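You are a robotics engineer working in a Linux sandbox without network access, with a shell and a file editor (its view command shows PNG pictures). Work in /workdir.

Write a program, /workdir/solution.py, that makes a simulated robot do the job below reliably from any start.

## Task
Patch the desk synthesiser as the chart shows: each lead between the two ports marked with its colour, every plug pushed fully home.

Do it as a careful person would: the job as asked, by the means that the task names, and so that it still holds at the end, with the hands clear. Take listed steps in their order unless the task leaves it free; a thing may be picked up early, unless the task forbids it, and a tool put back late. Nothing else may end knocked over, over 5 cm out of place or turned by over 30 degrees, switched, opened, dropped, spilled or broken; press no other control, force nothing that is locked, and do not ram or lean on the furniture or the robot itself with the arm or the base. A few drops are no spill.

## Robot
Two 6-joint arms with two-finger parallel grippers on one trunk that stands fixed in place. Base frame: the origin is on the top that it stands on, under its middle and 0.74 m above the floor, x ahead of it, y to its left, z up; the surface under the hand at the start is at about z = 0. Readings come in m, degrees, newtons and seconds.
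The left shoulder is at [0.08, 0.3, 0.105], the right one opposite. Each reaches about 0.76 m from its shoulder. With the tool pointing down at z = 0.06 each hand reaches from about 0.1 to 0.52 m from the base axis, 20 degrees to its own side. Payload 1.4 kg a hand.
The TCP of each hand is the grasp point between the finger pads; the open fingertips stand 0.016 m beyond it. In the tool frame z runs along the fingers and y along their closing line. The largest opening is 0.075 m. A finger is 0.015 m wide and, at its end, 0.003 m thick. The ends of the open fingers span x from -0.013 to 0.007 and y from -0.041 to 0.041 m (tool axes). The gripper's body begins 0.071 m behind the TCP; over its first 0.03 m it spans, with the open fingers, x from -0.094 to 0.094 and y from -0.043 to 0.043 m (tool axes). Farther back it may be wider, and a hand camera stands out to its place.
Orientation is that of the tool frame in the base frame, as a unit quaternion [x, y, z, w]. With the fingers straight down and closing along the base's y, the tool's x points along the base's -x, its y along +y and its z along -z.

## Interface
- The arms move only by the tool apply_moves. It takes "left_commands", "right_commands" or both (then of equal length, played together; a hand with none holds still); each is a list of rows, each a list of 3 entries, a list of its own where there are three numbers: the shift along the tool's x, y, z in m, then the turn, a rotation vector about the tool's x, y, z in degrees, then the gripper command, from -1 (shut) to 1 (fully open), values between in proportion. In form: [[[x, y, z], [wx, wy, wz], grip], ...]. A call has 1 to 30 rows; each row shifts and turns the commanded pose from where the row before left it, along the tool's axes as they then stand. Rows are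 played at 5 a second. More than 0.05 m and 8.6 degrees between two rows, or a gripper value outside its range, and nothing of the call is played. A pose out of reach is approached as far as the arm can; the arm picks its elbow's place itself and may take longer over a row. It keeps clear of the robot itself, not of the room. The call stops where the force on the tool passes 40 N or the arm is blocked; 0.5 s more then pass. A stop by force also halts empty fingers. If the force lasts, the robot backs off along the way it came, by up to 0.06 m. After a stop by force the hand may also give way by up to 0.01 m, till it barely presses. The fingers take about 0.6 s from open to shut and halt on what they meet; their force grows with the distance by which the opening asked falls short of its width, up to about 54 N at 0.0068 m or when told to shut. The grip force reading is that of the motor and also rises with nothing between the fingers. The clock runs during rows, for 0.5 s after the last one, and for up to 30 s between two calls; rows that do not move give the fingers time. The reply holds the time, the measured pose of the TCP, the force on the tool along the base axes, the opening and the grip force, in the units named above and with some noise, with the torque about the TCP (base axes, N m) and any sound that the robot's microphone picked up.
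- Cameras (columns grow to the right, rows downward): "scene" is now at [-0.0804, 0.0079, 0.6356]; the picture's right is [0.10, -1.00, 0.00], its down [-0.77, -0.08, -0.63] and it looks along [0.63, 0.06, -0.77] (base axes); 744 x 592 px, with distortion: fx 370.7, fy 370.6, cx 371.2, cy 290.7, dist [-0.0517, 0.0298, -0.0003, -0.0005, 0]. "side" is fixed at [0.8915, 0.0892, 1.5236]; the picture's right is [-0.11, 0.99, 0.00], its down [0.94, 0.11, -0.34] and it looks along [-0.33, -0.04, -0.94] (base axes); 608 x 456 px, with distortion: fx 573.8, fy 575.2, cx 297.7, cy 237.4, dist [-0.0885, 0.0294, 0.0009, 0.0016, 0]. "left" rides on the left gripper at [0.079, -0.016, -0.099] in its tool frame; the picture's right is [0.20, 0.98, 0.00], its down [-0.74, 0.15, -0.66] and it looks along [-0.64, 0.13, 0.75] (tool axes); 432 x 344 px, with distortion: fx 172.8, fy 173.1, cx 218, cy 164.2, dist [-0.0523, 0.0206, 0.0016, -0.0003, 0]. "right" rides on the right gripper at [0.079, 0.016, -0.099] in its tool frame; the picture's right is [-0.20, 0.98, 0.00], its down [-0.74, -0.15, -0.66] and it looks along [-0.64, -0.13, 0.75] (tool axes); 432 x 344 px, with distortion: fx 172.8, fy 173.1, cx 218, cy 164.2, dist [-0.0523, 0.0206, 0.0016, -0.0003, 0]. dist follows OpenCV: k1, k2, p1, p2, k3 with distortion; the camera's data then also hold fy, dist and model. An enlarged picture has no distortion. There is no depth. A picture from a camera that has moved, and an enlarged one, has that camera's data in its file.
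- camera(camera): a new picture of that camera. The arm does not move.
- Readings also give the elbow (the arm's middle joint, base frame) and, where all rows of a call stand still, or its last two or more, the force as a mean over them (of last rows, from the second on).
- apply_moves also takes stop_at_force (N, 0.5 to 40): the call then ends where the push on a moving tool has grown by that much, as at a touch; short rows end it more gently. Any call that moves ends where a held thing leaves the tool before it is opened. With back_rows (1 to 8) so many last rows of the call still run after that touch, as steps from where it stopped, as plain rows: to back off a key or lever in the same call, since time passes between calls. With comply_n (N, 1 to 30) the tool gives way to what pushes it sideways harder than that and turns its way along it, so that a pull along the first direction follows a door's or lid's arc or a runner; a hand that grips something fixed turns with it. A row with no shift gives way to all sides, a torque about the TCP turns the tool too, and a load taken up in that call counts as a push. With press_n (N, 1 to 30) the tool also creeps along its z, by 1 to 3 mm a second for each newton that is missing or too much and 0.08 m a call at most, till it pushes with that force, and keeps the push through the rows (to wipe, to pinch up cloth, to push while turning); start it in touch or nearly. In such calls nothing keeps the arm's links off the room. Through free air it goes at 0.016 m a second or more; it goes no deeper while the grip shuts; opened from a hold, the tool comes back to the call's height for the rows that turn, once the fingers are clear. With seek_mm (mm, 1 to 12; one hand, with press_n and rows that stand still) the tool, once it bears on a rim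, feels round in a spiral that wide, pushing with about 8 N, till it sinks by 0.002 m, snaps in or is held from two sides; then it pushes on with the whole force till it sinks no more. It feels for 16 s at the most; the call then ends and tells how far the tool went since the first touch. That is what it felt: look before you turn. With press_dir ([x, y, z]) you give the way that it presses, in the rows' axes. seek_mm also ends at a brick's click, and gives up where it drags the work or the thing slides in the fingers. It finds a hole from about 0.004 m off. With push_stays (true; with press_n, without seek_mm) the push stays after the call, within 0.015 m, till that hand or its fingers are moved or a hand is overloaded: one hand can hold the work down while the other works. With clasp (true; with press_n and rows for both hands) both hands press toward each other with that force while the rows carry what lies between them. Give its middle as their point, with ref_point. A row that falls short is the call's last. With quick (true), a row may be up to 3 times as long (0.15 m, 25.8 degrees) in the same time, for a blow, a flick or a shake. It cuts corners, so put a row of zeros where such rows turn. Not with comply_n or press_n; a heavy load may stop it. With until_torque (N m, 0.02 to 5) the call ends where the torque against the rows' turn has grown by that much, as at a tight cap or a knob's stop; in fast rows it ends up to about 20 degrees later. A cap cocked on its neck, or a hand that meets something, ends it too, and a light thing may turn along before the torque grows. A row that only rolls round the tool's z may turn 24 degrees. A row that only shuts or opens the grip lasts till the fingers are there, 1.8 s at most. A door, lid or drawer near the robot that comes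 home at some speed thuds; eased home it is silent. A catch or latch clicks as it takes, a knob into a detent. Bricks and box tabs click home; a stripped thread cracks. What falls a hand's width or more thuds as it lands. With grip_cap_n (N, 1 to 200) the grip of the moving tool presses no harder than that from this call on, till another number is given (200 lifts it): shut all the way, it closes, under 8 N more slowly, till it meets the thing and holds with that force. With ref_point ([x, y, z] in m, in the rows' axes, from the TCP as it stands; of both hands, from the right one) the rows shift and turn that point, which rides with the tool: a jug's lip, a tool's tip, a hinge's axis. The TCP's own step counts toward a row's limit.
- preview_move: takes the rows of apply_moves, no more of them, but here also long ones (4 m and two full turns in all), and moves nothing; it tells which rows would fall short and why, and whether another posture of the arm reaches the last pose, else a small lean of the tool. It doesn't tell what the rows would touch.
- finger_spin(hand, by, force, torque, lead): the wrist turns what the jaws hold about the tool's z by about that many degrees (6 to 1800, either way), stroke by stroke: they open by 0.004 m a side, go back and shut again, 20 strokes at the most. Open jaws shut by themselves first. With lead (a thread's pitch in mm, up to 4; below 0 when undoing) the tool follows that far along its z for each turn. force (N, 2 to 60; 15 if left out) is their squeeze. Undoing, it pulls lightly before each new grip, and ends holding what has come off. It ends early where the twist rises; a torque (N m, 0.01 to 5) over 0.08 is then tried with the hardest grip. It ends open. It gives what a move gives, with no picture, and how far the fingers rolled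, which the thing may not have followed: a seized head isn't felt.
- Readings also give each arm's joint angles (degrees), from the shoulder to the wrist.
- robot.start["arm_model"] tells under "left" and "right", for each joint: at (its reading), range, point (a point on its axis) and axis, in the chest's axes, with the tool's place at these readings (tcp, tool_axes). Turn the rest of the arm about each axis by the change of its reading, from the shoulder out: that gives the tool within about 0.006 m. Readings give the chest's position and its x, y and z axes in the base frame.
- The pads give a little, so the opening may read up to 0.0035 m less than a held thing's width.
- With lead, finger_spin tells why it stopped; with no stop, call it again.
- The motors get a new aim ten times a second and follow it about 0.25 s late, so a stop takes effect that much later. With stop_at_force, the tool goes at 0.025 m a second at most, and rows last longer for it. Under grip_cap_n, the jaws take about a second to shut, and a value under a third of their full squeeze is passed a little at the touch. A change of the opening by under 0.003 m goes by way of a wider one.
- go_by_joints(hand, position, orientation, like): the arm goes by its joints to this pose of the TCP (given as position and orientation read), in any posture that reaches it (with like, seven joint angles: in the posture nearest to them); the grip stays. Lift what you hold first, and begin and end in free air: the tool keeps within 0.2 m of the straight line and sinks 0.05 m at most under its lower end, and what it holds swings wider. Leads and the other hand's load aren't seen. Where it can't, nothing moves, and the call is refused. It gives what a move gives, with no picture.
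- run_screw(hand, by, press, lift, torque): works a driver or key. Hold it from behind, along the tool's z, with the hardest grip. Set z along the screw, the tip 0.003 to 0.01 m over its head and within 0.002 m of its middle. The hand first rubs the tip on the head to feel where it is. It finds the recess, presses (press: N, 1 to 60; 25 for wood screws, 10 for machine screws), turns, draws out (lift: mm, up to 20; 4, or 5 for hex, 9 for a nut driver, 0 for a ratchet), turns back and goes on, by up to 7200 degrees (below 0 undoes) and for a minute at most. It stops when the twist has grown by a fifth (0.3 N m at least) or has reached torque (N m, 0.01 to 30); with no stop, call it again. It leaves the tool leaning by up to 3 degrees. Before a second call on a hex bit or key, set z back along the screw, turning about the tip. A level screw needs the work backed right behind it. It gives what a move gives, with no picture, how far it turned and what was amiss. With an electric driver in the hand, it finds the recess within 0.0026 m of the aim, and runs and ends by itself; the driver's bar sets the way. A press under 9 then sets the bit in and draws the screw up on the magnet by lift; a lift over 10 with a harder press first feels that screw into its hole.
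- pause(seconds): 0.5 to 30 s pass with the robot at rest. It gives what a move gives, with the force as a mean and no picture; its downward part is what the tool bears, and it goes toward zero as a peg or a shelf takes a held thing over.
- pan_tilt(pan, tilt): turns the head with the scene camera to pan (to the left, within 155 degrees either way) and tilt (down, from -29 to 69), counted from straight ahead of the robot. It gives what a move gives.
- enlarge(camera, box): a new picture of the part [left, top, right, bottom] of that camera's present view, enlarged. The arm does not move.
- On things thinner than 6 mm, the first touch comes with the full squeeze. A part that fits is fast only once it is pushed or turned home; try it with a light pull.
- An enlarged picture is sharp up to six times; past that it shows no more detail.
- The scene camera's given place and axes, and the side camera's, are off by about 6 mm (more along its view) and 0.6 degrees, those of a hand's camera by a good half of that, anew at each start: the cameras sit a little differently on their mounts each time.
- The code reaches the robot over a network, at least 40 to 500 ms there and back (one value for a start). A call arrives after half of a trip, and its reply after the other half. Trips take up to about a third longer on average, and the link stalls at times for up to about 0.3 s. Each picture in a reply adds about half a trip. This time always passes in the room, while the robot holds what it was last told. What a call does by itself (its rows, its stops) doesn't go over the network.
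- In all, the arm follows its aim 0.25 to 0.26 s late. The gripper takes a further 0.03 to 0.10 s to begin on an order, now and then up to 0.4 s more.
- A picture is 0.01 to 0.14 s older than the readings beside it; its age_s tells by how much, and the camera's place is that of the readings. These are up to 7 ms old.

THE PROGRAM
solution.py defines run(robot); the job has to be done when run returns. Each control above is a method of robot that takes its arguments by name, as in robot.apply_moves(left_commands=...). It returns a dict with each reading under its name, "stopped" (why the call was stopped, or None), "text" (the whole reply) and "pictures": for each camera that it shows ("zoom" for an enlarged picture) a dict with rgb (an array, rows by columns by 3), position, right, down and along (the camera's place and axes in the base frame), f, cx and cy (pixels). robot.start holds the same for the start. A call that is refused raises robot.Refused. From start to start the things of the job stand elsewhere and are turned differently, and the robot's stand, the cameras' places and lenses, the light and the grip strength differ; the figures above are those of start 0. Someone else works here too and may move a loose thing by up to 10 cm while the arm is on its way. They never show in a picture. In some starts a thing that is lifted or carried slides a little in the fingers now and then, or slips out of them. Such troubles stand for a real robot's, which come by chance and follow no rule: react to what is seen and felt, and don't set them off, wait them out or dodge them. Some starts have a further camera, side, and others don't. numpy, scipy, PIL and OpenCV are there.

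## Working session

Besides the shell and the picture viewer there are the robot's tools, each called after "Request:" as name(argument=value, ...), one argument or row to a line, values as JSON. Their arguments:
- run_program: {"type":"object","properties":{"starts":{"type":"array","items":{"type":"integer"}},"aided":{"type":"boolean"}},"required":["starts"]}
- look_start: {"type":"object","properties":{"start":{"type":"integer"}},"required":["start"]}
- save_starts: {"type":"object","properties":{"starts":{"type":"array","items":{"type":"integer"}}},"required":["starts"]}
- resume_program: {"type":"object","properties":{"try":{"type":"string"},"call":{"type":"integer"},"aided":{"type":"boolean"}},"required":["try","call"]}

Start 0 reads:
time: 0.0
left_position: [0.3966, 0.2969, 0.1152]
left_orientation: [-0.002, 1.0, -0.001, -0.009]
left_ft_force: [0.3, -0.5, 0.3]
left_moment: [-0.05, 0.02, 0.01]
left_gripper_width: 0.075
left_grasp_force: 0.1
left_joint angles: [0.4, 25.2, 0.0, 76.0, 79.7, 89.9, 0.6]
left_elbow: [0.1937, 0.2976, 0.3446]
right_position: [0.3977, -0.296, 0.1205]
right_orientation: [0.0, 1.0, 0.003, -0.014]
right_ft_force: [-1.2, -0.2, -0.6]
right_moment: [0.0, -0.03, 0.0]
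right_gripper_width: 0.0752
right_grasp_force: 0.1
right_joint angles: [0.5, 26.3, 0.0, 73.4, 81.9, 89.6, 0.5]
right_elbow: [0.195, -0.3029, 0.3429]
chest position: [-0.0002, 0.0001, 0.105]
chest axes: [[1.0, 0.0, 0.0], [0.0, 1.0, 0.0], [0.0, 0.0, 1.0]]
head pan, tilt: [5.6, 50.8]
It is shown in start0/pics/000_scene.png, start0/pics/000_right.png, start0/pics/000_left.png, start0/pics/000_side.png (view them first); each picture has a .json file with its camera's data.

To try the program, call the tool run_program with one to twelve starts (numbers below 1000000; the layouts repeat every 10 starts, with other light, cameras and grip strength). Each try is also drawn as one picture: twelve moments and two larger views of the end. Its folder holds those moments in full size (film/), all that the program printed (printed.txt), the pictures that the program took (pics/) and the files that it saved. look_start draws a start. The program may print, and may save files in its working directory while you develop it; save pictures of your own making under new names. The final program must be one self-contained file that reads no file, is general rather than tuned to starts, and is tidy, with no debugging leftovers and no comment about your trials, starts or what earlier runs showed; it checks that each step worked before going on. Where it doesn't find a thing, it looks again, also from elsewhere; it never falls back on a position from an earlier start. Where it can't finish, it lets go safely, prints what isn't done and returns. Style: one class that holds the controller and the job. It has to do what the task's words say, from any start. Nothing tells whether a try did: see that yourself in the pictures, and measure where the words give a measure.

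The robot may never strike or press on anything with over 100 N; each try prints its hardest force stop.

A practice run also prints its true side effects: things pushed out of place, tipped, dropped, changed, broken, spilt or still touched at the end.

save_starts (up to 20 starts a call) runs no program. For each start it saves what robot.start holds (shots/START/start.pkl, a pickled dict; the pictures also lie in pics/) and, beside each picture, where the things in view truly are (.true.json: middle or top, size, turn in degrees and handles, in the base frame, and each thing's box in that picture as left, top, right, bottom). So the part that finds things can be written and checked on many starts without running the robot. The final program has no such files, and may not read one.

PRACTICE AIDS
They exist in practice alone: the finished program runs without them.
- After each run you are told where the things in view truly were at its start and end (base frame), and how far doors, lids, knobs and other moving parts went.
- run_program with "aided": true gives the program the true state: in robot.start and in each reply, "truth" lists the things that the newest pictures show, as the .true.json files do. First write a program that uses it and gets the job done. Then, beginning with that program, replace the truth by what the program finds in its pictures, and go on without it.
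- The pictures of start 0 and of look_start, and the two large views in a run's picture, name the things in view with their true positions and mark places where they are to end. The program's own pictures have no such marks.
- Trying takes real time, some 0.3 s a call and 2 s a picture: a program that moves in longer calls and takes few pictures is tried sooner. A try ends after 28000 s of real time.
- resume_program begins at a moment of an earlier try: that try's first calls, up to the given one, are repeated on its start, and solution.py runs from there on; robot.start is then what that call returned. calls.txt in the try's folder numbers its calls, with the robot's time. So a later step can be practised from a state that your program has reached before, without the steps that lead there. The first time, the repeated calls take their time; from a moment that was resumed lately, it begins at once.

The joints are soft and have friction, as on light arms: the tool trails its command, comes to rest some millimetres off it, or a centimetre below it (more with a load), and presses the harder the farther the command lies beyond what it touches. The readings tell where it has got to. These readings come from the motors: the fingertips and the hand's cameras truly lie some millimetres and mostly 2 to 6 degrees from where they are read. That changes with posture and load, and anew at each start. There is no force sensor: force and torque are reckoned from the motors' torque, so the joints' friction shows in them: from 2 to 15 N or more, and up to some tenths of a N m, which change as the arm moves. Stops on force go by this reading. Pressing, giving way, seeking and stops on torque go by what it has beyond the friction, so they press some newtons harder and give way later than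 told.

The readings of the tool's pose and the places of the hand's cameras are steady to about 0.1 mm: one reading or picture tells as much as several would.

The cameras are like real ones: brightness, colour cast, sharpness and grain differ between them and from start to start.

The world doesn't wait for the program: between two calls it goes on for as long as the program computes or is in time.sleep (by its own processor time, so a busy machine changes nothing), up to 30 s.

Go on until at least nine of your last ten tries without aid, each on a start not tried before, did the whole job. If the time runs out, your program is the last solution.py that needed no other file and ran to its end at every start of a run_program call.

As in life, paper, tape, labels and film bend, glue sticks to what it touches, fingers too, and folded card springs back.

```bash
cd /workdir; ls -laR . | head -50; cat start0/pics/*.json; nproc; free -g
```

```text
.:
total 16
drwxr-xr-x  4 agent agent 4096 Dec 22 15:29 .
drwxr-xr-x 22 root  root  4096 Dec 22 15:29 ..
drwxr-xr-x  2 agent agent 4096 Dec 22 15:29 pics
drwxr-xr-x  3 agent agent 4096 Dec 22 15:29 start0

./pics:
total 8
drwxr-xr-x 2 agent agent 4096 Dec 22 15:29 .
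drwxr-xr-x 4 agent agent 4096 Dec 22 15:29 ..

./start0:
total 12
drwxr-xr-x 3 agent agent 4096 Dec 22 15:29 .
drwxr-xr-x 4 agent agent 4096 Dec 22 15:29 ..
drwxr-xr-x 2 agent agent 4096 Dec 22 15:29 pics

./start0/pics:
total 1428
drwxr-xr-x 2 agent agent   4096 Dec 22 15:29 .
drwxr-xr-x 3 agent agent   4096 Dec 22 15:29 ..
-rw-r--r-- 1 agent agent    276 Jan  1  1970 000_left.json
-rw-r--r-- 1 agent agent 198049 Jan  1  1970 000_left.png
-rw-r--r-- 1 agent agent    278 Jan  1  1970 000_right.json
-rw-r--r-- 1 agent agent 206399 Jan  1  1970 000_right.png
-rw-r--r-- 1 agent agent    279 Jan  1  1970 000_scene.json
-rw-r--r-- 1 agent agent 599073 Jan  1  1970 000_scene.png
-rw-r--r-- 1 agent agent    275 Jan  1  1970 000_side.json
-rw-r--r-- 1 agent agent 424472 Jan  1  1970 000_side.png
{"position": [0.3189, 0.2803, 0.2166], "right": [-0.2065, 0.9784, 0.0012], "down": [0.7501, 0.1575, 0.6423], "along": [0.6283, 0.1335, -0.7664], "f": 172.8, "cx": 218.0, "cy": 164.2, "fy": 173.1, "dist": [-0.0523, 0.0206, 0.0016, -0.0003, 0], "model": "radial", "age_s": 0.04}{"position": [0.321, -0.2791, 0.2232], "right": [0.203, 0.9792, -0.0011], "down": [0.7575, -0.1564, 0.6339], "along": [0.6206, -0.1294, -0.7734], "f": 172.8, "cx": 218.0, "cy": 164.2, "fy": 173.1, "dist": [-0.0523, 0.0206, 0.0016, -0.0003, 0], "model": "radial", "age_s": 0.037}{"position": [-0.0804, 0.0079, 0.6356], "right": [0.0984, -0.9951, 0.0], "down": [-0.7707, -0.0762, -0.6326], "along": [0.6295, 0.0622, -0.7745], "f": 370.7, "cx": 371.2, "cy": 290.7, "fy": 370.6, "dist": [-0.0517, 0.0298, -0.0003, -0.0005, 0], "model": "radial", "age_s": 0.041}{"position": [0.8915, 0.0892, 1.5236], "right": [-0.1125, 0.9936, 0.0], "down": [0.9362, 0.106, -0.3352], "along": [-0.3331, -0.0377, -0.9421], "f": 573.8, "cx": 297.7,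 "cy": 237.4, "fy": 575.2, "dist": [-0.0885, 0.0294, 0.0009, 0.0016, 0], "model": "radial", "age_s": 0.046}2
               total        used        free      shared  buff/cache   available
Mem:               3           0           3           0           0           3
Swap:              0           0           0
```

View /workdir/start0/pics/000_scene.png

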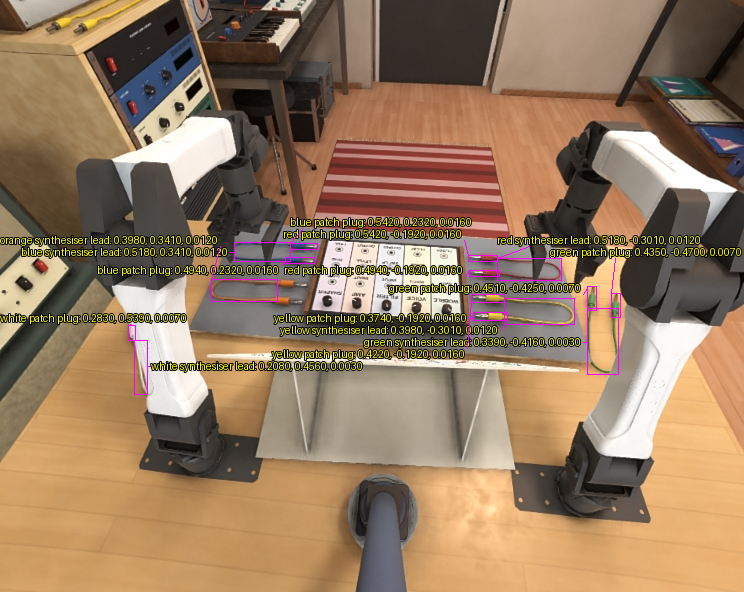

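View /workdir/start0/pics/000_right.png

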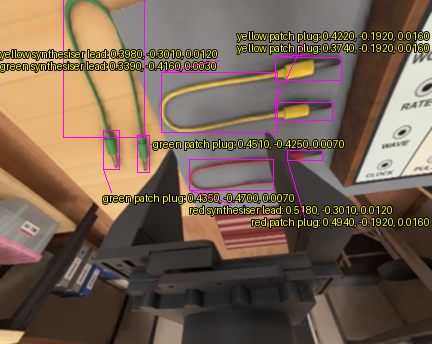

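View /workdir/start0/pics/000_left.png

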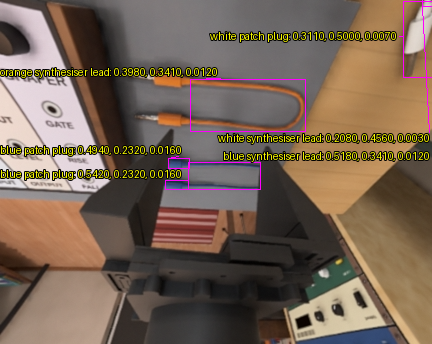

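View /workdir/start0/pics/000_side.png

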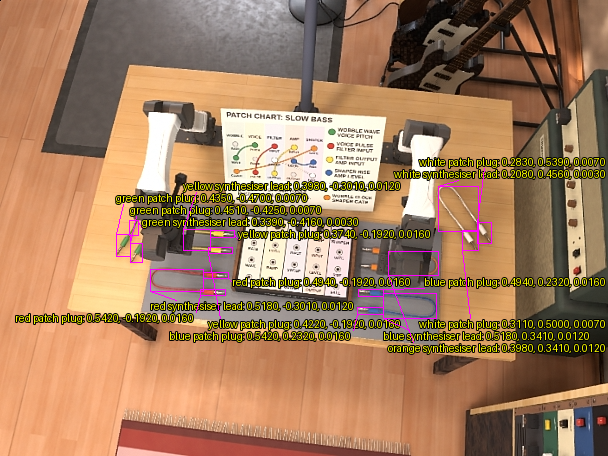

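Request:
save_starts(
  starts=[0,1,2,3,4,5,6,7,8,9,10,11,12,13,14,15,16,17,18,19],
)

```text
shots/0: start.pkl, pics/000_scene.true.json, pics/000_right.true.json, pics/000_left.true.json, pics/000_side.true.json
shots/1: start.pkl, pics/000_scene.true.json, pics/000_right.true.json, pics/000_left.true.json, pics/000_side.true.json
shots/2: start.pkl, pics/000_scene.true.json, pics/000_right.true.json, pics/000_left.true.json, pics/000_side.true.json
shots/3: start.pkl, pics/000_scene.true.json, pics/000_right.true.json, pics/000_left.true.json, pics/000_side.true.json
shots/4: start.pkl, pics/000_scene.true.json, pics/000_right.true.json, pics/000_left.true.json, pics/000_side.true.json
shots/5: start.pkl, pics/000_scene.true.json, pics/000_right.true.json, pics/000_left.true.json, pics/000_side.true.json
shots/6: start.pkl, pics/000_scene.true.json, pics/000_right.true.json, pics/000_left.true.json, pics/000_side.true.json
shots/7: start.pkl, pics/000_scene.true.json, pics/000_right.true.json, pics/000_left.true.json, pics/000_side.true.json
shots/8: start.pkl, pics/000_scene.true.json, pics/000_right.true.json, pics/000_left.true.json, pics/000_side.true.json
shots/9: start.pkl, pics/000_scene.true.json, pics/000_right.true.json, pics/000_left.true.json, pics/000_side.true.json
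shots/10: start.pkl, pics/000_scene.true.json, pics/000_right.true.json, pics/000_left.true.json, pics/000_side.true.json
shots/11: start.pkl, pics/000_scene.true.json, pics/000_right.true.json, pics/000_left.true.json, pics/000_side.true.json
shots/12: start.pkl, pics/000_scene.true.json, pics/000_right.true.json, pics/000_left.true.json, pics/000_side.true.json
shots/13: start.pkl, pics/000_scene.true.json, pics/000_right.true.json, pics/000_left.true.json, pics/000_side.true.json
shots/14: start.pkl, pics/000_scene.true.json, pics/000_right.true.json, pics/000_left.true.json, pics/000_side.true.json
shots/15: start.pkl, pics/000_scene.true.json, pics/000_right.true.json, pics/000_left.true.json, pics/000_side.true.json
shots/16: start.pkl, pics/000_scene.true.json, pics/000_right.true.json, pics/000_left.true.json, pics/000_side.true.json
shots/17: start.pkl, pics/000_scene.true.json, pics/000_right.true.json, pics/000_left.true.json, pics/000_side.true.json
shots/18: start.pkl, pics/000_scene.true.json, pics/000_right.true.json, pics/000_left.true.json, pics/000_side.true.json
shots/19: start.pkl, pics/000_scene.true.json, pics/000_right.true.json, pics/000_left.true.json, pics/000_side.true.json
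```

```bash
cd /workdir; ls shots/0/pics; cat shots/0/pics/000_side.true.json; echo; cat shots/0/pics/000_scene.true.json; python3 -c "
import pickle,pprint
s=pickle.load(open('shots/0/start.pkl','rb'))
for k,v in s.items():
    if k=='pictures':
        for c,p in v.items(): print(c,{a:(b if a!='rgb' else b.shape) for a,b in p.items()})
    else: print(k,repr(v))
"; python3 -c "import cv2,scipy,numpy,PIL,sys;print(cv2.__version__,scipy.__version__,numpy.__version__,PIL.__version__,sys.version)"; pip list 2>/dev/null; fc-list | head
```

```text
000_left.json
000_left.png
000_left.true.json
000_right.json
000_right.png
000_right.true.json
000_scene.json
000_scene.png
000_scene.true.json
000_side.json
000_side.png
000_side.true.json
{"time_s": 0.0, "things": [{"name": "green synthesiser lead", "centre": [0.339, -0.416, 0.003], "corners": [[0.277, -0.421, 0.002], [0.405, -0.459, 0.007], [0.421, -0.414, 0.007], [0.287, -0.385, 0.002]], "top_z": 0.007, "box": [129, 220, 138, 235]}, {"name": "green patch plug", "centre": [0.451, -0.425, 0.007], "size": [0.014, 0.014, 0.068], "yaw": 63.0, "tilt": 90, "foot_top_z": [0.0, 0.014], "box": [130, 243, 142, 262]}, {"name": "green patch plug", "centre": [0.435, -0.47, 0.007], "size": [0.014, 0.014, 0.068], "yaw": -102.0, "tilt": 90, "foot_top_z": [0.0, 0.014], "box": [116, 234, 130, 256]}, {"name": "red synthesiser lead", "centre": [0.518, -0.301, 0.012], "corners": [[0.494, -0.224, 0.016], [0.501, -0.361, 0.011], [0.535, -0.361, 0.011], [0.542, -0.224, 0.016]], "top_z": 0.016, "box": [150, 269, 203, 291]}, {"name": "red patch plug", "centre": [0.494, -0.192, 0.016], "size": [0.014, 0.014, 0.068], "yaw": 136.0, "tilt": 90, "foot_top_z": [0.009, 0.023], "box": [203, 272, 228, 278]}, {"name": "red patch plug", "centre": [0.542, -0.192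, 0.016], "size": [0.014, 0.014, 0.068], "yaw": 34.0, "tilt": 90, "foot_top_z": [0.009, 0.023], "box": [200, 289, 225, 295]}, {"name": "yellow synthesiser lead", "centre": [0.398, -0.301, 0.012], "corners": [[0.374, -0.224, 0.016], [0.381, -0.361, 0.011], [0.415, -0.361, 0.011], [0.422, -0.224, 0.016]], "top_z": 0.016, "box": [183, 229, 210, 250]}, {"name": "yellow patch plug", "centre": [0.374, -0.192, 0.016], "size": [0.014, 0.014, 0.068], "yaw": 134.0, "tilt": 90, "foot_top_z": [0.009, 0.023], "box": [210, 230, 234, 237]}, {"name": "yellow patch plug", "centre": [0.422, -0.192, 0.016], "size": [0.014, 0.014, 0.068], "yaw": 49.0, "tilt": 90, "foot_top_z": [0.009, 0.023], "box": [208, 247, 232, 253]}, {"name": "blue synthesiser lead", "centre": [0.518, 0.341, 0.012], "corners": [[0.501, 0.401, 0.011], [0.494, 0.264, 0.016], [0.542, 0.264, 0.016], [0.535, 0.401, 0.011]], "top_z": 0.016, "box": [383, 293, 436, 318]}, {"name": "blue patch plug", "centre": [0.542, 0.232, 0.016], "size": [0.014, 0.014, 0.068], "yaw": -33.0, "tilt": 90, "foot_top_z": [0.009, 0.023], "box": [357, 307, 383, 314]}, {"name": "blue patch plug", "centre": [0.494, 0.232, 0.016], "size": [0.014, 0.014, 0.068], "yaw": -132.0, "tilt": 90, "foot_top_z": [0.009, 0.023], "box": [358, 289, 383, 296]}, {"name": "white synthesiser lead", "centre": [0.208, 0.456, 0.003], "corners": [[0.149, 0.436, 0.002], [0.169, 0.408, 0.002], [0.285, 0.481, 0.007], [0.257, 0.521, 0.007]], "top_z": 0.007, "box": [438, 186, 478, 231]}, {"name": "white patch plug", "centre": [0.283, 0.539, 0.007], "size": [0.014, 0.014, 0.068], "yaw": 102.0, "tilt": 90, "foot_top_z": [0.0, 0.014], "box": [477, 222, 491, 243]}, {"name": "white patch plug", "centre": [0.311, 0.5, 0.007], "size": [0.014, 0.014, 0.068], "yaw": -30.0, "tilt": 90, "foot_top_z":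 [0.0, 0.014], "box": [462, 230, 478, 250]}, {"name": "orange synthesiser lead", "centre": [0.398, 0.341, 0.012], "corners": [[0.381, 0.401, 0.011], [0.374, 0.264, 0.016], [0.422, 0.264, 0.016], [0.415, 0.401, 0.011]], "top_z": 0.016, "box": [388, 251, 438, 275]}]}
{"time_s": 0.0, "things": [{"name": "green synthesiser lead", "centre": [0.339, -0.416, 0.003], "corners": [[0.277, -0.421, 0.002], [0.405, -0.459, 0.007], [0.421, -0.414, 0.007], [0.287, -0.385, 0.002]], "top_z": 0.007, "box": [587, 308, 618, 374]}, {"name": "green patch plug", "centre": [0.451, -0.425, 0.007], "size": [0.014, 0.014, 0.068], "yaw": 63.0, "tilt": 90, "foot_top_z": [0.0, 0.014], "box": [587, 286, 596, 310]}, {"name": "green patch plug", "centre": [0.435, -0.47, 0.007], "size": [0.014, 0.014, 0.068], "yaw": -102.0, "tilt": 90, "foot_top_z": [0.0, 0.014], "box": [611, 293, 620, 317]}, {"name": "red synthesiser lead", "centre": [0.518, -0.301, 0.012], "corners": [[0.494, -0.224, 0.016], [0.501, -0.361, 0.011], [0.535, -0.361, 0.011], [0.542, -0.224, 0.016]], "top_z": 0.016, "box": [497, 258, 561, 280]}, {"name": "red patch plug", "centre": [0.494, -0.192, 0.016], "size": [0.014, 0.014, 0.068], "yaw": 136.0, "tilt": 90, "foot_top_z": [0.009, 0.023], "box": [469, 270, 499, 276]}, {"name": "red patch plug", "centre": [0.542, -0.192, 0.016], "size": [0.014, 0.014, 0.068], "yaw": 34.0, "tilt": 90, "foot_top_z": [0.009, 0.023], "box": [468, 255, 497, 261]}, {"name": "yellow synthesiser lead", "centre": [0.398, -0.301, 0.012], "corners": [[0.374, -0.224, 0.016], [0.381, -0.361, 0.011], [0.415, -0.361, 0.011], [0.422, -0.224, 0.016]], "top_z": 0.016, "box": [504, 298, 574, 324]}, {"name": "yellow patch plug", "centre": [0.374, -0.192, 0.016], "size": [0.014, 0.014, 0.068], "yaw": 134.0, "tilt": 90, "foot_top_z":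 [0.009, 0.023], "box": [473, 312, 507, 320]}, {"name": "yellow patch plug", "centre": [0.422, -0.192, 0.016], "size": [0.014, 0.014, 0.068], "yaw": 49.0, "tilt": 90, "foot_top_z": [0.009, 0.023], "box": [471, 294, 504, 302]}, {"name": "blue synthesiser lead", "centre": [0.518, 0.341, 0.012], "corners": [[0.501, 0.401, 0.011], [0.494, 0.264, 0.016], [0.542, 0.264, 0.016], [0.535, 0.401, 0.011]], "top_z": 0.016, "box": [234, 242, 290, 261]}, {"name": "blue patch plug", "centre": [0.542, 0.232, 0.016], "size": [0.014, 0.014, 0.068], "yaw": -33.0, "tilt": 90, "foot_top_z": [0.009, 0.023], "box": [290, 243, 317, 249]}, {"name": "blue patch plug", "centre": [0.494, 0.232, 0.016], "size": [0.014, 0.014, 0.068], "yaw": -132.0, "tilt": 90, "foot_top_z": [0.009, 0.023], "box": [285, 257, 314, 263]}, {"name": "white synthesiser lead", "centre": [0.208, 0.456, 0.003], "corners": [[0.149, 0.436, 0.002], [0.169, 0.408, 0.002], [0.285, 0.481, 0.007], [0.257, 0.521, 0.007]], "top_z": 0.007, "box": [134, 340, 147, 394]}, {"name": "white patch plug", "centre": [0.283, 0.539, 0.007], "size": [0.014, 0.014, 0.068], "yaw": 102.0, "tilt": 90, "foot_top_z": [0.0, 0.014], "box": [128, 325, 135, 340]}, {"name": "white patch plug", "centre": [0.311, 0.5, 0.007], "size": [0.014, 0.014, 0.068], "yaw": -30.0, "tilt": 90, "foot_top_z": [0.0, 0.014]}, {"name": "orange synthesiser lead", "centre": [0.398, 0.341, 0.012], "corners": [[0.381, 0.401, 0.011], [0.374, 0.264, 0.016], [0.422, 0.264, 0.016], [0.415, 0.401, 0.011]], "top_z": 0.016, "box": [211, 279, 277, 301]}]}stopped None
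text 'time: 0.0\nleft_position: [0.3966, 0.2969, 0.1152]\nleft_orientation: [-0.002, 1.0, -0.001, -0.009]\nleft_ft_force: [0.3, -0.5, 0.3]\nleft_moment: [-0.05, 0.02, 0.01]\nleft_gripper_width: 0.075\nleft_grasp_force: 0.1\nleft_joint angles: [0.4, 25.2, 0.0, 76.0, 79.7, 89.9, 0.6]\nleft_elbow: [0.1937, 0.2976, 0.3446]\nright_position: [0.3977, -0.296, 0.1205]\nright_orientation: [0.0, 1.0, 0.003, -0.014]\nright_ft_force: [-1.2, -0.2, -0.6]\nright_moment: [0.0, -0.03, 0.0]\nright_gripper_width: 0.0752\nright_grasp_force: 0.1\nright_joint angles: [0.5, 26.3, 0.0, 73.4, 81.9, 89.6, 0.5]\nright_elbow: [0.195, -0.3029, 0.3429]\nchest position: [-0.0002, 0.0001, 0.105]\nchest axes: [[1.0, 0.0, 0.0], [0.0, 1.0, 0.0], [0.0, 0.0, 1.0]]\nhead pan, tilt: [5.6, 50.8]'
time 0.0
left_position [0.3966, 0.2969, 0.1152]
left_orientation [-0.002, 1.0, -0.001, -0.009]
left_ft_force [0.3, -0.5, 0.3]
left_moment [-0.05, 0.02, 0.01]
left_gripper_width 0.075
left_grasp_force 0.1
left_joint angles [0.4, 25.2, 0.0, 76.0, 79.7, 89.9, 0.6]
left_elbow [0.1937, 0.2976, 0.3446]
right_position [0.3977, -0.296, 0.1205]
right_orientation [0.0, 1.0, 0.003, -0.014]
right_ft_force [-1.2, -0.2, -0.6]
right_moment [0.0, -0.03, 0.0]
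right_gripper_width 0.0752
right_grasp_force 0.1
right_joint angles [0.5, 26.3, 0.0, 73.4, 81.9, 89.6, 0.5]
right_elbow [0.195, -0.3029, 0.3429]
chest position [-0.0002, 0.0001, 0.105]
chest axes [[1.0, 0.0, 0.0], [0.0, 1.0, 0.0], [0.0, 0.0, 1.0]]
head pan, tilt [5.6, 50.8]
scene {'position': array([-0.0804,  0.0079,  0.6356]), 'right': array([ 0.0984, -0.9951,  0.    ]), 'down': array([-0.7707, -0.0762, -0.6326]), 'along': array([ 0.6295,  0.0622, -0.7745]), 'f': 370.7, 'cx': 371.2, 'cy': 290.7, 'fy': 370.6, 'dist': array([-0.0517,  0.0298, -0.0003, -0.0005,  0.    ]), 'model': 'radial', 'age_s': 0.041, 'rgb': (592, 744, 3)}
right {'position': array([ 0.321 , -0.2791,  0.2232]), 'right': array([ 0.203 ,  0.9792, -0.0011]), 'down': array([ 0.7575, -0.1564,  0.6339]), 'along': array([ 0.6206, -0.1294, -0.7734]), 'f': 172.8, 'cx': 218.0, 'cy': 164.2, 'fy': 173.1, 'dist': array([-0.0523,  0.0206,  0.0016, -0.0003,  0.    ]), 'model': 'radial', 'age_s': 0.037, 'rgb': (344, 432, 3)}
left {'position': array([0.3189, 0.2803, 0.2166]), 'right': array([-0.2065,  0.9784,  0.0012]), 'down': array([0.7501, 0.1575, 0.6423]), 'along': array([ 0.6283,  0.1335, -0.7664]), 'f': 172.8, 'cx': 218.0, 'cy': 164.2, 'fy': 173.1, 'dist': array([-0.0523,  0.0206,  0.0016, -0.0003,  0.    ]), 'model': 'radial', 'age_s': 0.04, 'rgb': (344, 432, 3)}
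side {'position': array([0.8915, 0.0892, 1.5236]), 'right': array([-0.1125,  0.9936,  0.    ]), 'down': array([ 0.9362,  0.106 , -0.3352]), 'along': array([-0.3331, -0.0377, -0.9421]), 'f': 573.8, 'cx': 297.7, 'cy': 237.4, 'fy': 575.2, 'dist': array([-0.0885,  0.0294,  0.0009,  0.0016,  0.    ]), 'model': 'radial', 'age_s': 0.046, 'rgb': (456, 608, 3)}
arm_model {'left': {'at': [0.4, 25.24, 0.0, 76.05, 79.7, 89.9, 0.59], 'range': [[-148.0, 173.0], [-88.0, 118.0], [0.0, 0.0], [2.0, 175.0], [-88.0, 88.0], [2.0, 178.0], [-118.0, 118.0]], 'point': [[0.06, 0.3, -0.0409], [0.08, 0.2998, 0.0], [0.08, 0.2998, 0.0], [0.1926, 0.299, 0.2388], [0.4446, 0.2973, 0.2497], [0.4828, 0.297, 0.1751], [0.4427, 0.2972, 0.1404]], 'axis': [[0.0, 0.0, -1.0], [0.007, 1.0, 0.0], [0.0, 0.0, 0.0], [0.007, 1.0, 0.0], [0.007, 1.0, 0.0], [0.9998, -0.007, -0.0171], [0.0172, 0.0016, 0.9999]], 'slides': [False, False, False, False, False, False, False], 'tcp': [0.3965, 0.2969, 0.0102], 'tool_axes': [[-0.9998, -0.0033, 0.0172], [-0.0033, 1.0, -0.0015], [-0.0172, -0.0016, -0.9999]]}, 'right': {'at': [0.47, 26.27, 0.0, 73.45, 81.89, 89.63, 0.49], 'range': [[-148.0, 173.0], [-88.0, 118.0], [0.0, 0.0], [2.0, 175.0], [-88.0, 88.0], [2.0, 178.0], [-118.0, 118.0]], 'point': [[0.06, -0.3, -0.0409], [0.08, -0.2998, 0.0], [0.08, -0.2998, 0.0], [0.1969, -0.2989, 0.2368], [0.4485, -0.2968, 0.2545], [0.4859, -0.2965, 0.1795], [0.4454, -0.2966, 0.1453]], 'axis': [[0.0, 0.0, 1.0], [-0.0082, 1.0, 0.0], [0.0, 0.0, 0.0], [-0.0082, 1.0, 0.0], [-0.0082, 1.0, 0.0], [-0.9996, -0.0082, 0.0282], [-0.0282, 0.0063, -0.9996]], 'slides': [False, False, False, False, False, False, False], 'tcp': [0.3977, -0.2958, 0.0156], 'tool_axes': [[-0.9996, 0.0004, 0.0282], [0.0006, 1.0, 0.0063], [-0.0282, 0.0063, -0.9996]]}}
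4.12.0 1.16.1 2.3.5 12.3.0 3.13.15 (main, Aug  5 2026, 12:25:43) [GCC 15.3.0]bash: fc-list: command not found
```

```bash
cd /workdir; mkdir -p tmp; python3 -c "
import cv2,numpy as np
ims=[cv2.imread(f'shots/{i}/pics/000_side.png') for i in range(10)]
print([i.shape for i in ims])
ims=[cv2.resize(i,(608,456)) for i in ims]
cv2.imwrite('tmp/side_a.png',np.vstack([np.hstack(ims[0:3]),np.hstack(ims[3:6]),np.hstack(ims[6:9])]))
ims=[cv2.imread(f'shots/{i}/pics/000_scene.png') for i in range(10)]
print([i.shape for i in ims])
ims=[cv2.resize(i,(744,592))[100:500,50:700] for i in ims]
cv2.imwrite('tmp/scene_a.png',np.vstack([np.hstack(ims[0:3]),np.hstack(ims[3:6]),np.hstack(ims[6:9])]))
"
```

```text
[(456, 608, 3), (456, 608, 3), (456, 608, 3), (456, 608, 3), (456, 608, 3), (456, 608, 3), (456, 608, 3), (456, 608, 3), (456, 608, 3), (456, 608, 3)]
[(592, 744, 3), (592, 744, 3), (592, 744, 3), (592, 744, 3), (592, 744, 3), (592, 744, 3), (592, 744, 3), (592, 744, 3), (592, 744, 3), (592, 744, 3)]
```

View /workdir/tmp/side_a.png

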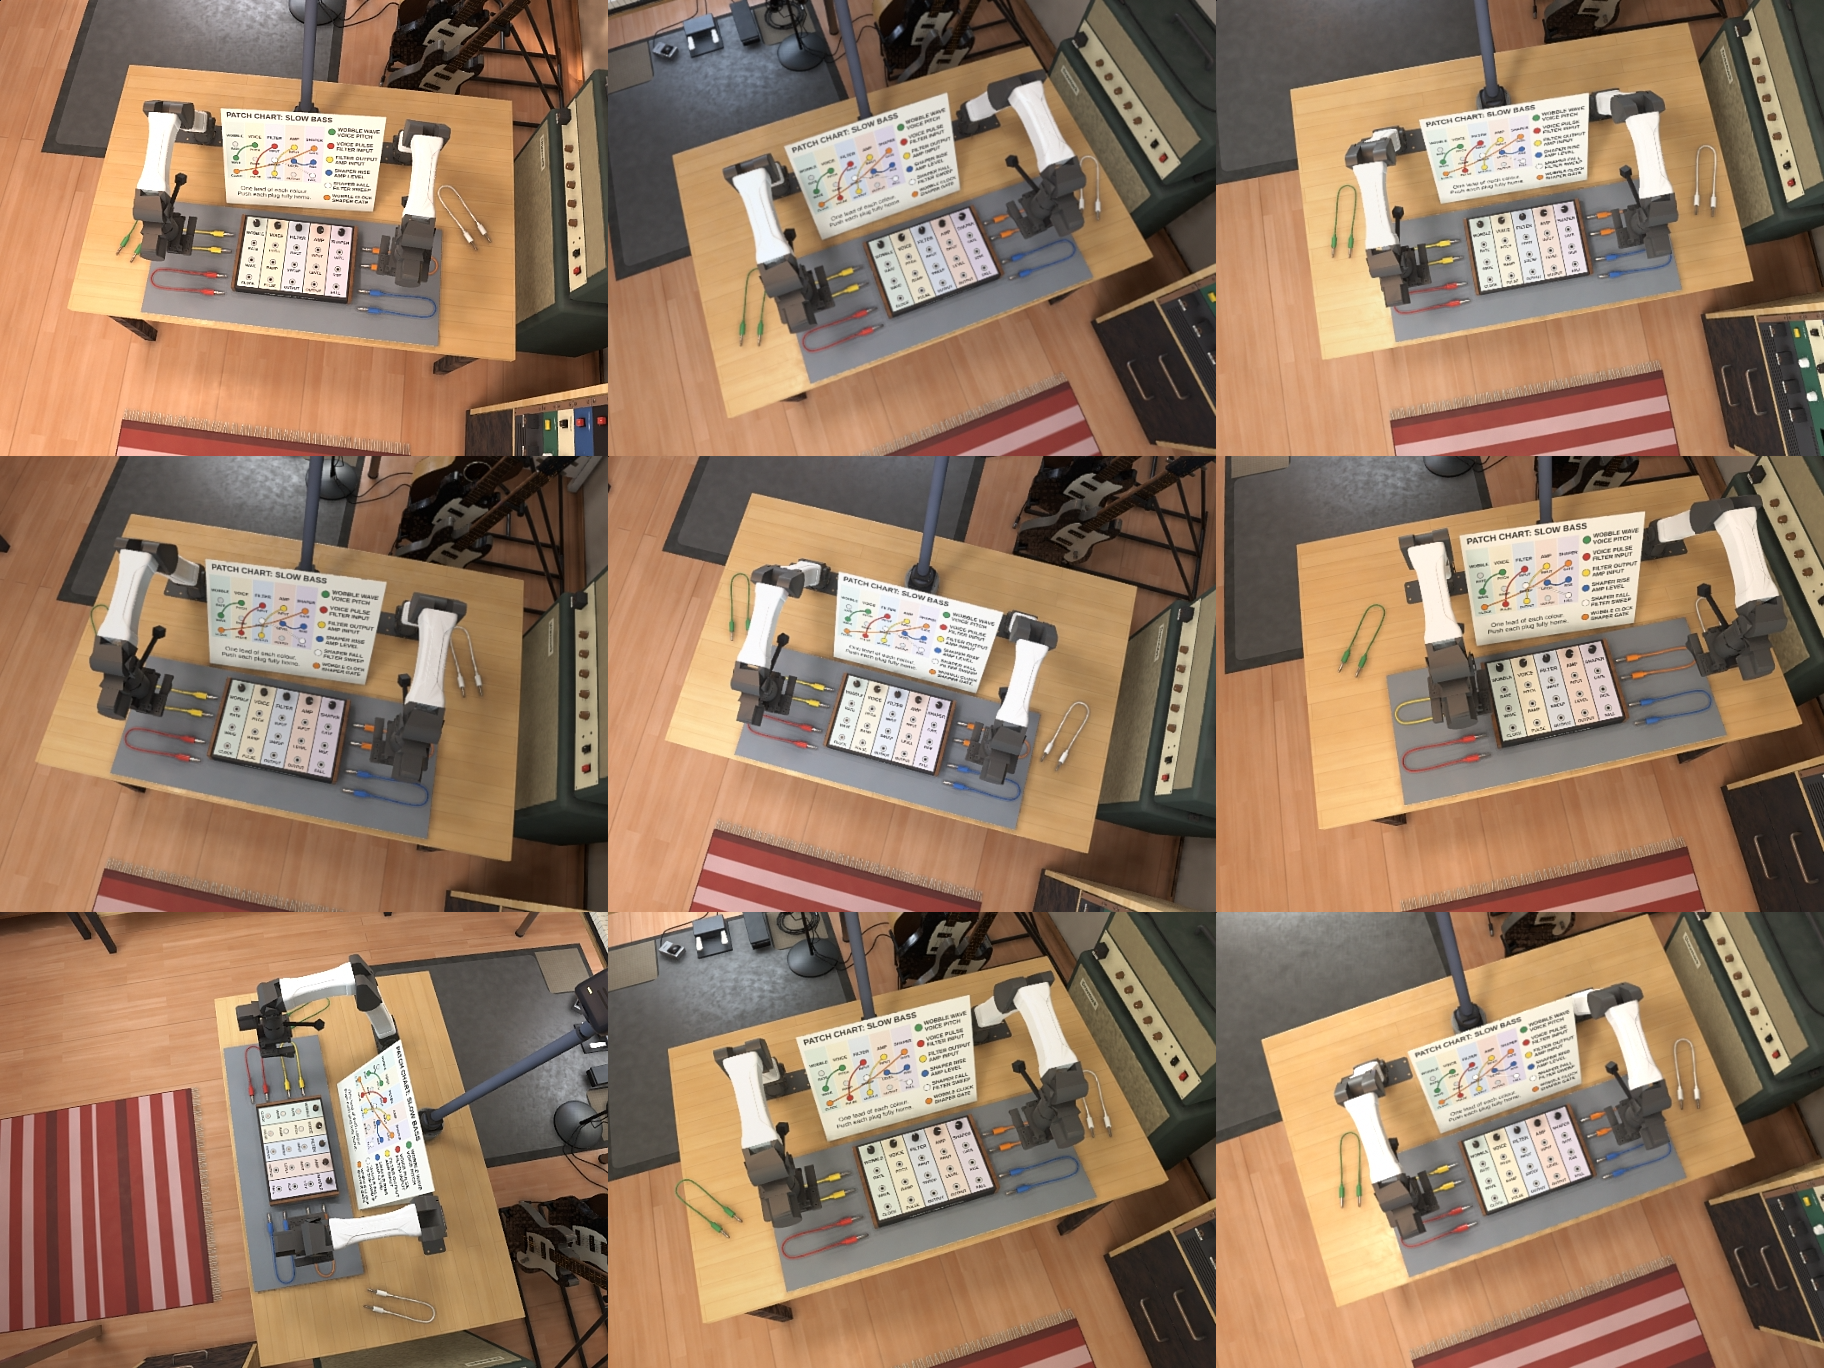

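View /workdir/tmp/scene_a.png

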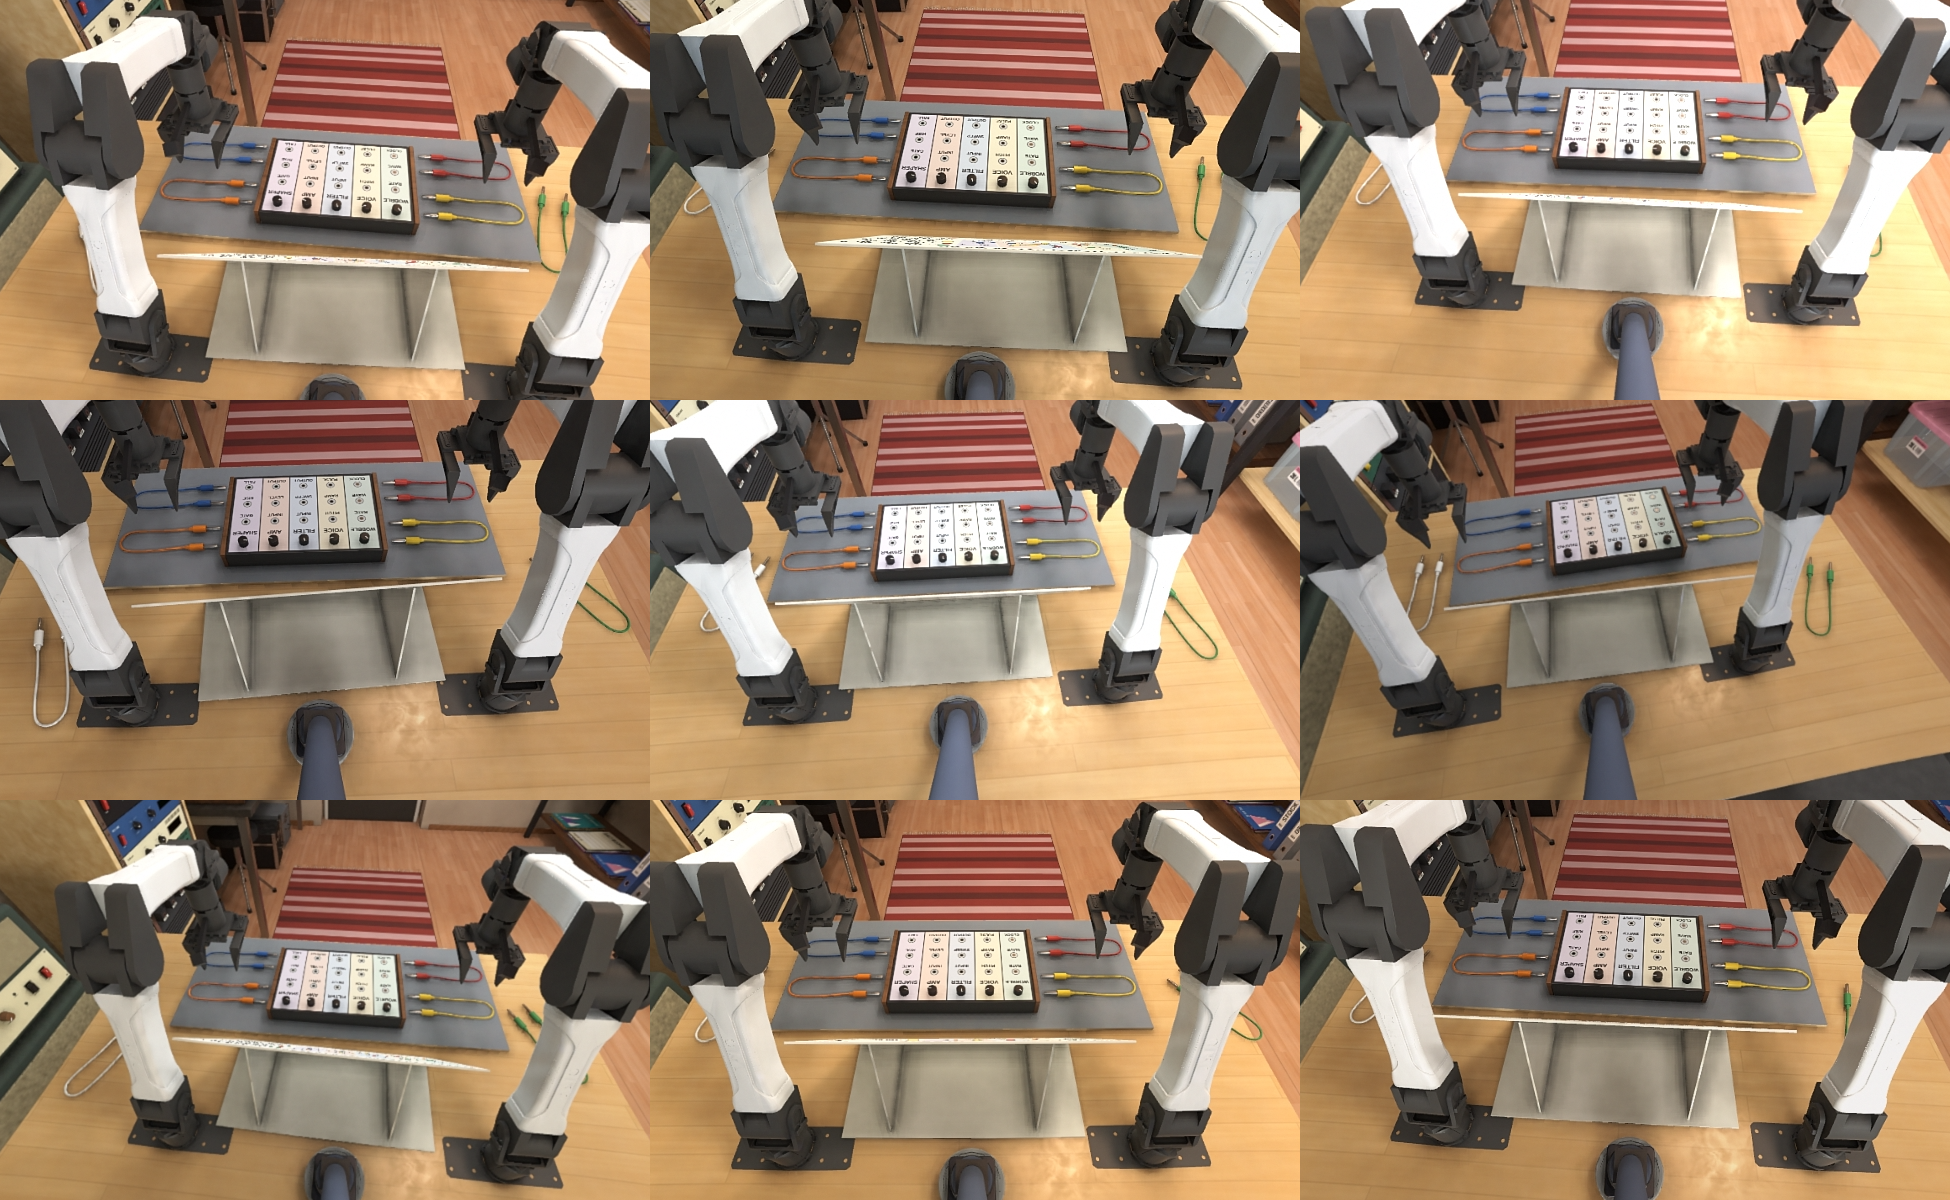

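```bash
cd /workdir; cat > solution.py <<'EOF'
import numpy as np, pickle
def run(robot):
    print(robot.start.keys(), dir(robot))
    print(robot.start.get('truth'))
    out=[]
    for cam,box in [('side',[210,95,400,225]),('side',[220,200,365,310]),('scene',[300,225,480,340]),('scene',[455,280,580,335]),('right',[260,40,350,130]),('right',[90,120,350,320])]:
        r=robot.enlarge(camera=cam,box=box)
        print(r['text'])
        print({k:{a:(b if a!='rgb' else b.shape) for a,b in p.items()} for k,p in r['pictures'].items()})
        out.append(r)
    print(r.keys())
    print(r.get('truth'))
    r=robot.apply_moves(right_commands=[[[0,0,-0.02],[0,0,0],1]]*5)
    print(r['text']); print(r.keys(), r['pictures'].keys())
    r=robot.apply_moves(right_commands=[[[0,0,0],[0,0,0],-1]]*1)
    print(r['text'])
    r=robot.enlarge(camera='right',box=[90,120,350,320])
    r=robot.preview_move(right_commands=[[[0,0,0],[0,80,0],-1]]*1)
    print(r)
    r=robot.pause(seconds=0.5)
    print(r['text'])
    r=robot.camera(camera='right')
    print(r['text'])
EOF
python3 - <<'EOF'
import json
for i in range(20):
    d={}
    for c in ['scene','side','left','right']:
        for t in json.load(open(f'/workdir/shots/{i}/pics/000_{c}.true.json'))['things']:
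            d[(t['name'],tuple(t['centre']))]=t
    print(i,[ (k[0].split()[0],k[1]) for k in sorted(d) if 'lead' not in k[0]])
EOF
```

```text
0 [('blue', (0.494, 0.232, 0.016)), ('blue', (0.542, 0.232, 0.016)), ('green', (0.435, -0.47, 0.007)), ('green', (0.451, -0.425, 0.007)), ('red', (0.494, -0.192, 0.016)), ('red', (0.542, -0.192, 0.016)), ('white', (0.283, 0.539, 0.007)), ('white', (0.311, 0.5, 0.007)), ('yellow', (0.374, -0.192, 0.016)), ('yellow', (0.422, -0.192, 0.016))]
1 [('blue', (0.499, 0.245, 0.016)), ('blue', (0.547, 0.245, 0.016)), ('green', (0.439, -0.501, 0.007)), ('green', (0.454, -0.455, 0.007)), ('red', (0.498, -0.179, 0.016)), ('red', (0.546, -0.179, 0.016)), ('white', (0.426, 0.501, 0.007)), ('white', (0.449, 0.543, 0.007)), ('yellow', (0.378, -0.178, 0.016)), ('yellow', (0.426, -0.178, 0.016))]
2 [('blue', (0.494, 0.232, 0.016)), ('blue', (0.542, 0.232, 0.016)), ('green', (0.324, -0.513, 0.007)), ('green', (0.334, -0.466, 0.007)), ('red', (0.494, -0.192, 0.016)), ('red', (0.542, -0.192, 0.016)), ('white', (0.388, 0.516, 0.007)), ('white', (0.401, 0.562, 0.007)), ('yellow', (0.374, -0.192, 0.016)), ('yellow', (0.422, -0.192, 0.016))]
3 [('blue', (0.494, 0.232, 0.016)), ('blue', (0.542, 0.232, 0.016)), ('green', (0.299, -0.46, 0.007)), ('green', (0.325, -0.5, 0.007)), ('red', (0.494, -0.192, 0.016)), ('red', (0.542, -0.192, 0.016)), ('white', (0.194, 0.514, 0.007)), ('white', (0.207, 0.467, 0.007)), ('yellow', (0.374, -0.192, 0.016)), ('yellow', (0.422, -0.192, 0.016))]
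4 [('blue', (0.494, 0.232, 0.016)), ('blue', (0.542, 0.232, 0.016)), ('green', (0.258, -0.456, 0.007)), ('green', (0.274, -0.501, 0.007)), ('red', (0.494, -0.192, 0.016)), ('red', (0.542, -0.192, 0.016)), ('white', (0.388, 0.459, 0.007)), ('white', (0.402, 0.505, 0.007)), ('yellow', (0.374, -0.192, 0.016)), ('yellow', (0.422, -0.192, 0.016))]
5 [('blue', (0.494, 0.132, 0.016)), ('blue', (0.542, 0.132, 0.016)), ('green', (0.223, -0.583, 0.007)), ('green', (0.247, -0.541, 0.007)), ('red', (0.494, -0.292, 0.016)), ('red', (0.542, -0.292, 0.016)), ('white', (0.413, 0.356, 0.007)), ('white', (0.416, 0.404, 0.007)), ('yellow', (0.374, -0.292, 0.016)), ('yellow', (0.422, -0.292, 0.016))]
6 [('blue', (0.494, 0.232, 0.016)), ('blue', (0.542, 0.232, 0.016)), ('green', (0.377, -0.423, 0.007)), ('green', (0.397, -0.467, 0.007)), ('red', (0.494, -0.192, 0.016)), ('red', (0.542, -0.192, 0.016)), ('white', (0.257, 0.479, 0.007)), ('white', (0.276, 0.523, 0.007)), ('yellow', (0.374, -0.192, 0.016)), ('yellow', (0.422, -0.192, 0.016))]
7 [('blue', (0.494, 0.232, 0.016)), ('blue', (0.542, 0.232, 0.016)), ('green', (0.393, -0.474, 0.007)), ('green', (0.422, -0.512, 0.007)), ('red', (0.494, -0.192, 0.016)), ('red', (0.542, -0.192, 0.016)), ('white', (0.431, 0.491, 0.007)), ('white', (0.442, 0.538, 0.007)), ('yellow', (0.374, -0.192, 0.016)), ('yellow', (0.422, -0.192, 0.016))]
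8 [('blue', (0.494, 0.232, 0.016)), ('blue', (0.542, 0.232, 0.016)), ('green', (0.35, -0.488, 0.007)), ('green', (0.363, -0.441, 0.007)), ('red', (0.494, -0.192, 0.016)), ('red', (0.542, -0.192, 0.016)), ('white', (0.403, 0.491, 0.007)), ('white', (0.418, 0.537, 0.007)), ('yellow', (0.374, -0.192, 0.016)), ('yellow', (0.422, -0.192, 0.016))]
9 [('blue', (0.494, 0.232, 0.016)), ('blue', (0.542, 0.232, 0.016)), ('green', (0.443, -0.437, 0.007)), ('green', (0.459, -0.482, 0.007)), ('red', (0.494, -0.192, 0.016)), ('red', (0.542, -0.192, 0.016)), ('white', (0.239, 0.452, 0.007)), ('white', (0.253, 0.497, 0.007)), ('yellow', (0.374, -0.192, 0.016)), ('yellow', (0.422, -0.192, 0.016))]
10 [('blue', (0.494, 0.232, 0.016)), ('blue', (0.542, 0.232, 0.016)), ('green', (0.435, -0.47, 0.007)), ('green', (0.451, -0.425, 0.007)), ('red', (0.494, -0.192, 0.016)), ('red', (0.542, -0.192, 0.016)), ('white', (0.283, 0.539, 0.007)), ('white', (0.311, 0.5, 0.007)), ('yellow', (0.374, -0.192, 0.016)), ('yellow', (0.422, -0.192, 0.016))]
11 [('blue', (0.499, 0.245, 0.016)), ('blue', (0.547, 0.245, 0.016)), ('green', (0.439, -0.501, 0.007)), ('green', (0.454, -0.455, 0.007)), ('red', (0.498, -0.179, 0.016)), ('red', (0.546, -0.179, 0.016)), ('white', (0.426, 0.501, 0.007)), ('white', (0.449, 0.543, 0.007)), ('yellow', (0.378, -0.178, 0.016)), ('yellow', (0.426, -0.178, 0.016))]
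12 [('blue', (0.494, 0.232, 0.016)), ('blue', (0.542, 0.232, 0.016)), ('green', (0.324, -0.513, 0.007)), ('green', (0.334, -0.466, 0.007)), ('red', (0.494, -0.192, 0.016)), ('red', (0.542, -0.192, 0.016)), ('white', (0.388, 0.516, 0.007)), ('white', (0.401, 0.562, 0.007)), ('yellow', (0.374, -0.192, 0.016)), ('yellow', (0.422, -0.192, 0.016))]
13 [('blue', (0.494, 0.232, 0.016)), ('blue', (0.542, 0.232, 0.016)), ('green', (0.299, -0.46, 0.007)), ('green', (0.325, -0.5, 0.007)), ('red', (0.494, -0.192, 0.016)), ('red', (0.542, -0.192, 0.016)), ('white', (0.194, 0.514, 0.007)), ('white', (0.207, 0.467, 0.007)), ('yellow', (0.374, -0.192, 0.016)), ('yellow', (0.422, -0.192, 0.016))]
14 [('blue', (0.494, 0.232, 0.016)), ('blue', (0.542, 0.232, 0.016)), ('green', (0.258, -0.456, 0.007)), ('green', (0.274, -0.501, 0.007)), ('red', (0.494, -0.192, 0.016)), ('red', (0.542, -0.192, 0.016)), ('white', (0.388, 0.459, 0.007)), ('white', (0.402, 0.505, 0.007)), ('yellow', (0.374, -0.192, 0.016)), ('yellow', (0.422, -0.192, 0.016))]
15 [('blue', (0.494, 0.132, 0.016)), ('blue', (0.542, 0.132, 0.016)), ('green', (0.223, -0.583, 0.007)), ('green', (0.247, -0.541, 0.007)), ('red', (0.494, -0.292, 0.016)), ('red', (0.542, -0.292, 0.016)), ('white', (0.413, 0.356, 0.007)), ('white', (0.416, 0.404, 0.007)), ('yellow', (0.374, -0.292, 0.016)), ('yellow', (0.422, -0.292, 0.016))]
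16 [('blue', (0.494, 0.232, 0.016)), ('blue', (0.542, 0.232, 0.016)), ('green', (0.377, -0.423, 0.007)), ('green', (0.397, -0.467, 0.007)), ('red', (0.494, -0.192, 0.016)), ('red', (0.542, -0.192, 0.016)), ('white', (0.257, 0.479, 0.007)), ('white', (0.276, 0.523, 0.007)), ('yellow', (0.374, -0.192, 0.016)), ('yellow', (0.422, -0.192, 0.016))]
17 [('blue', (0.494, 0.232, 0.016)), ('blue', (0.542, 0.232, 0.016)), ('green', (0.393, -0.474, 0.007)), ('green', (0.422, -0.512, 0.007)), ('red', (0.494, -0.192, 0.016)), ('red', (0.542, -0.192, 0.016)), ('white', (0.431, 0.491, 0.007)), ('white', (0.442, 0.538, 0.007)), ('yellow', (0.374, -0.192, 0.016)), ('yellow', (0.422, -0.192, 0.016))]
18 [('blue', (0.494, 0.232, 0.016)), ('blue', (0.542, 0.232, 0.016)), ('green', (0.35, -0.488, 0.007)), ('green', (0.363, -0.441, 0.007)), ('red', (0.494, -0.192, 0.016)), ('red', (0.542, -0.192, 0.016)), ('white', (0.403, 0.491, 0.007)), ('white', (0.418, 0.537, 0.007)), ('yellow', (0.374, -0.192, 0.016)), ('yellow', (0.422, -0.192, 0.016))]
19 [('blue', (0.494, 0.232, 0.016)), ('blue', (0.542, 0.232, 0.016)), ('green', (0.443, -0.437, 0.007)), ('green', (0.459, -0.482, 0.007)), ('red', (0.494, -0.192, 0.016)), ('red', (0.542, -0.192, 0.016)), ('white', (0.239, 0.452, 0.007)), ('white', (0.253, 0.497, 0.007)), ('yellow', (0.374, -0.192, 0.016)), ('yellow', (0.422, -0.192, 0.016))]
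```

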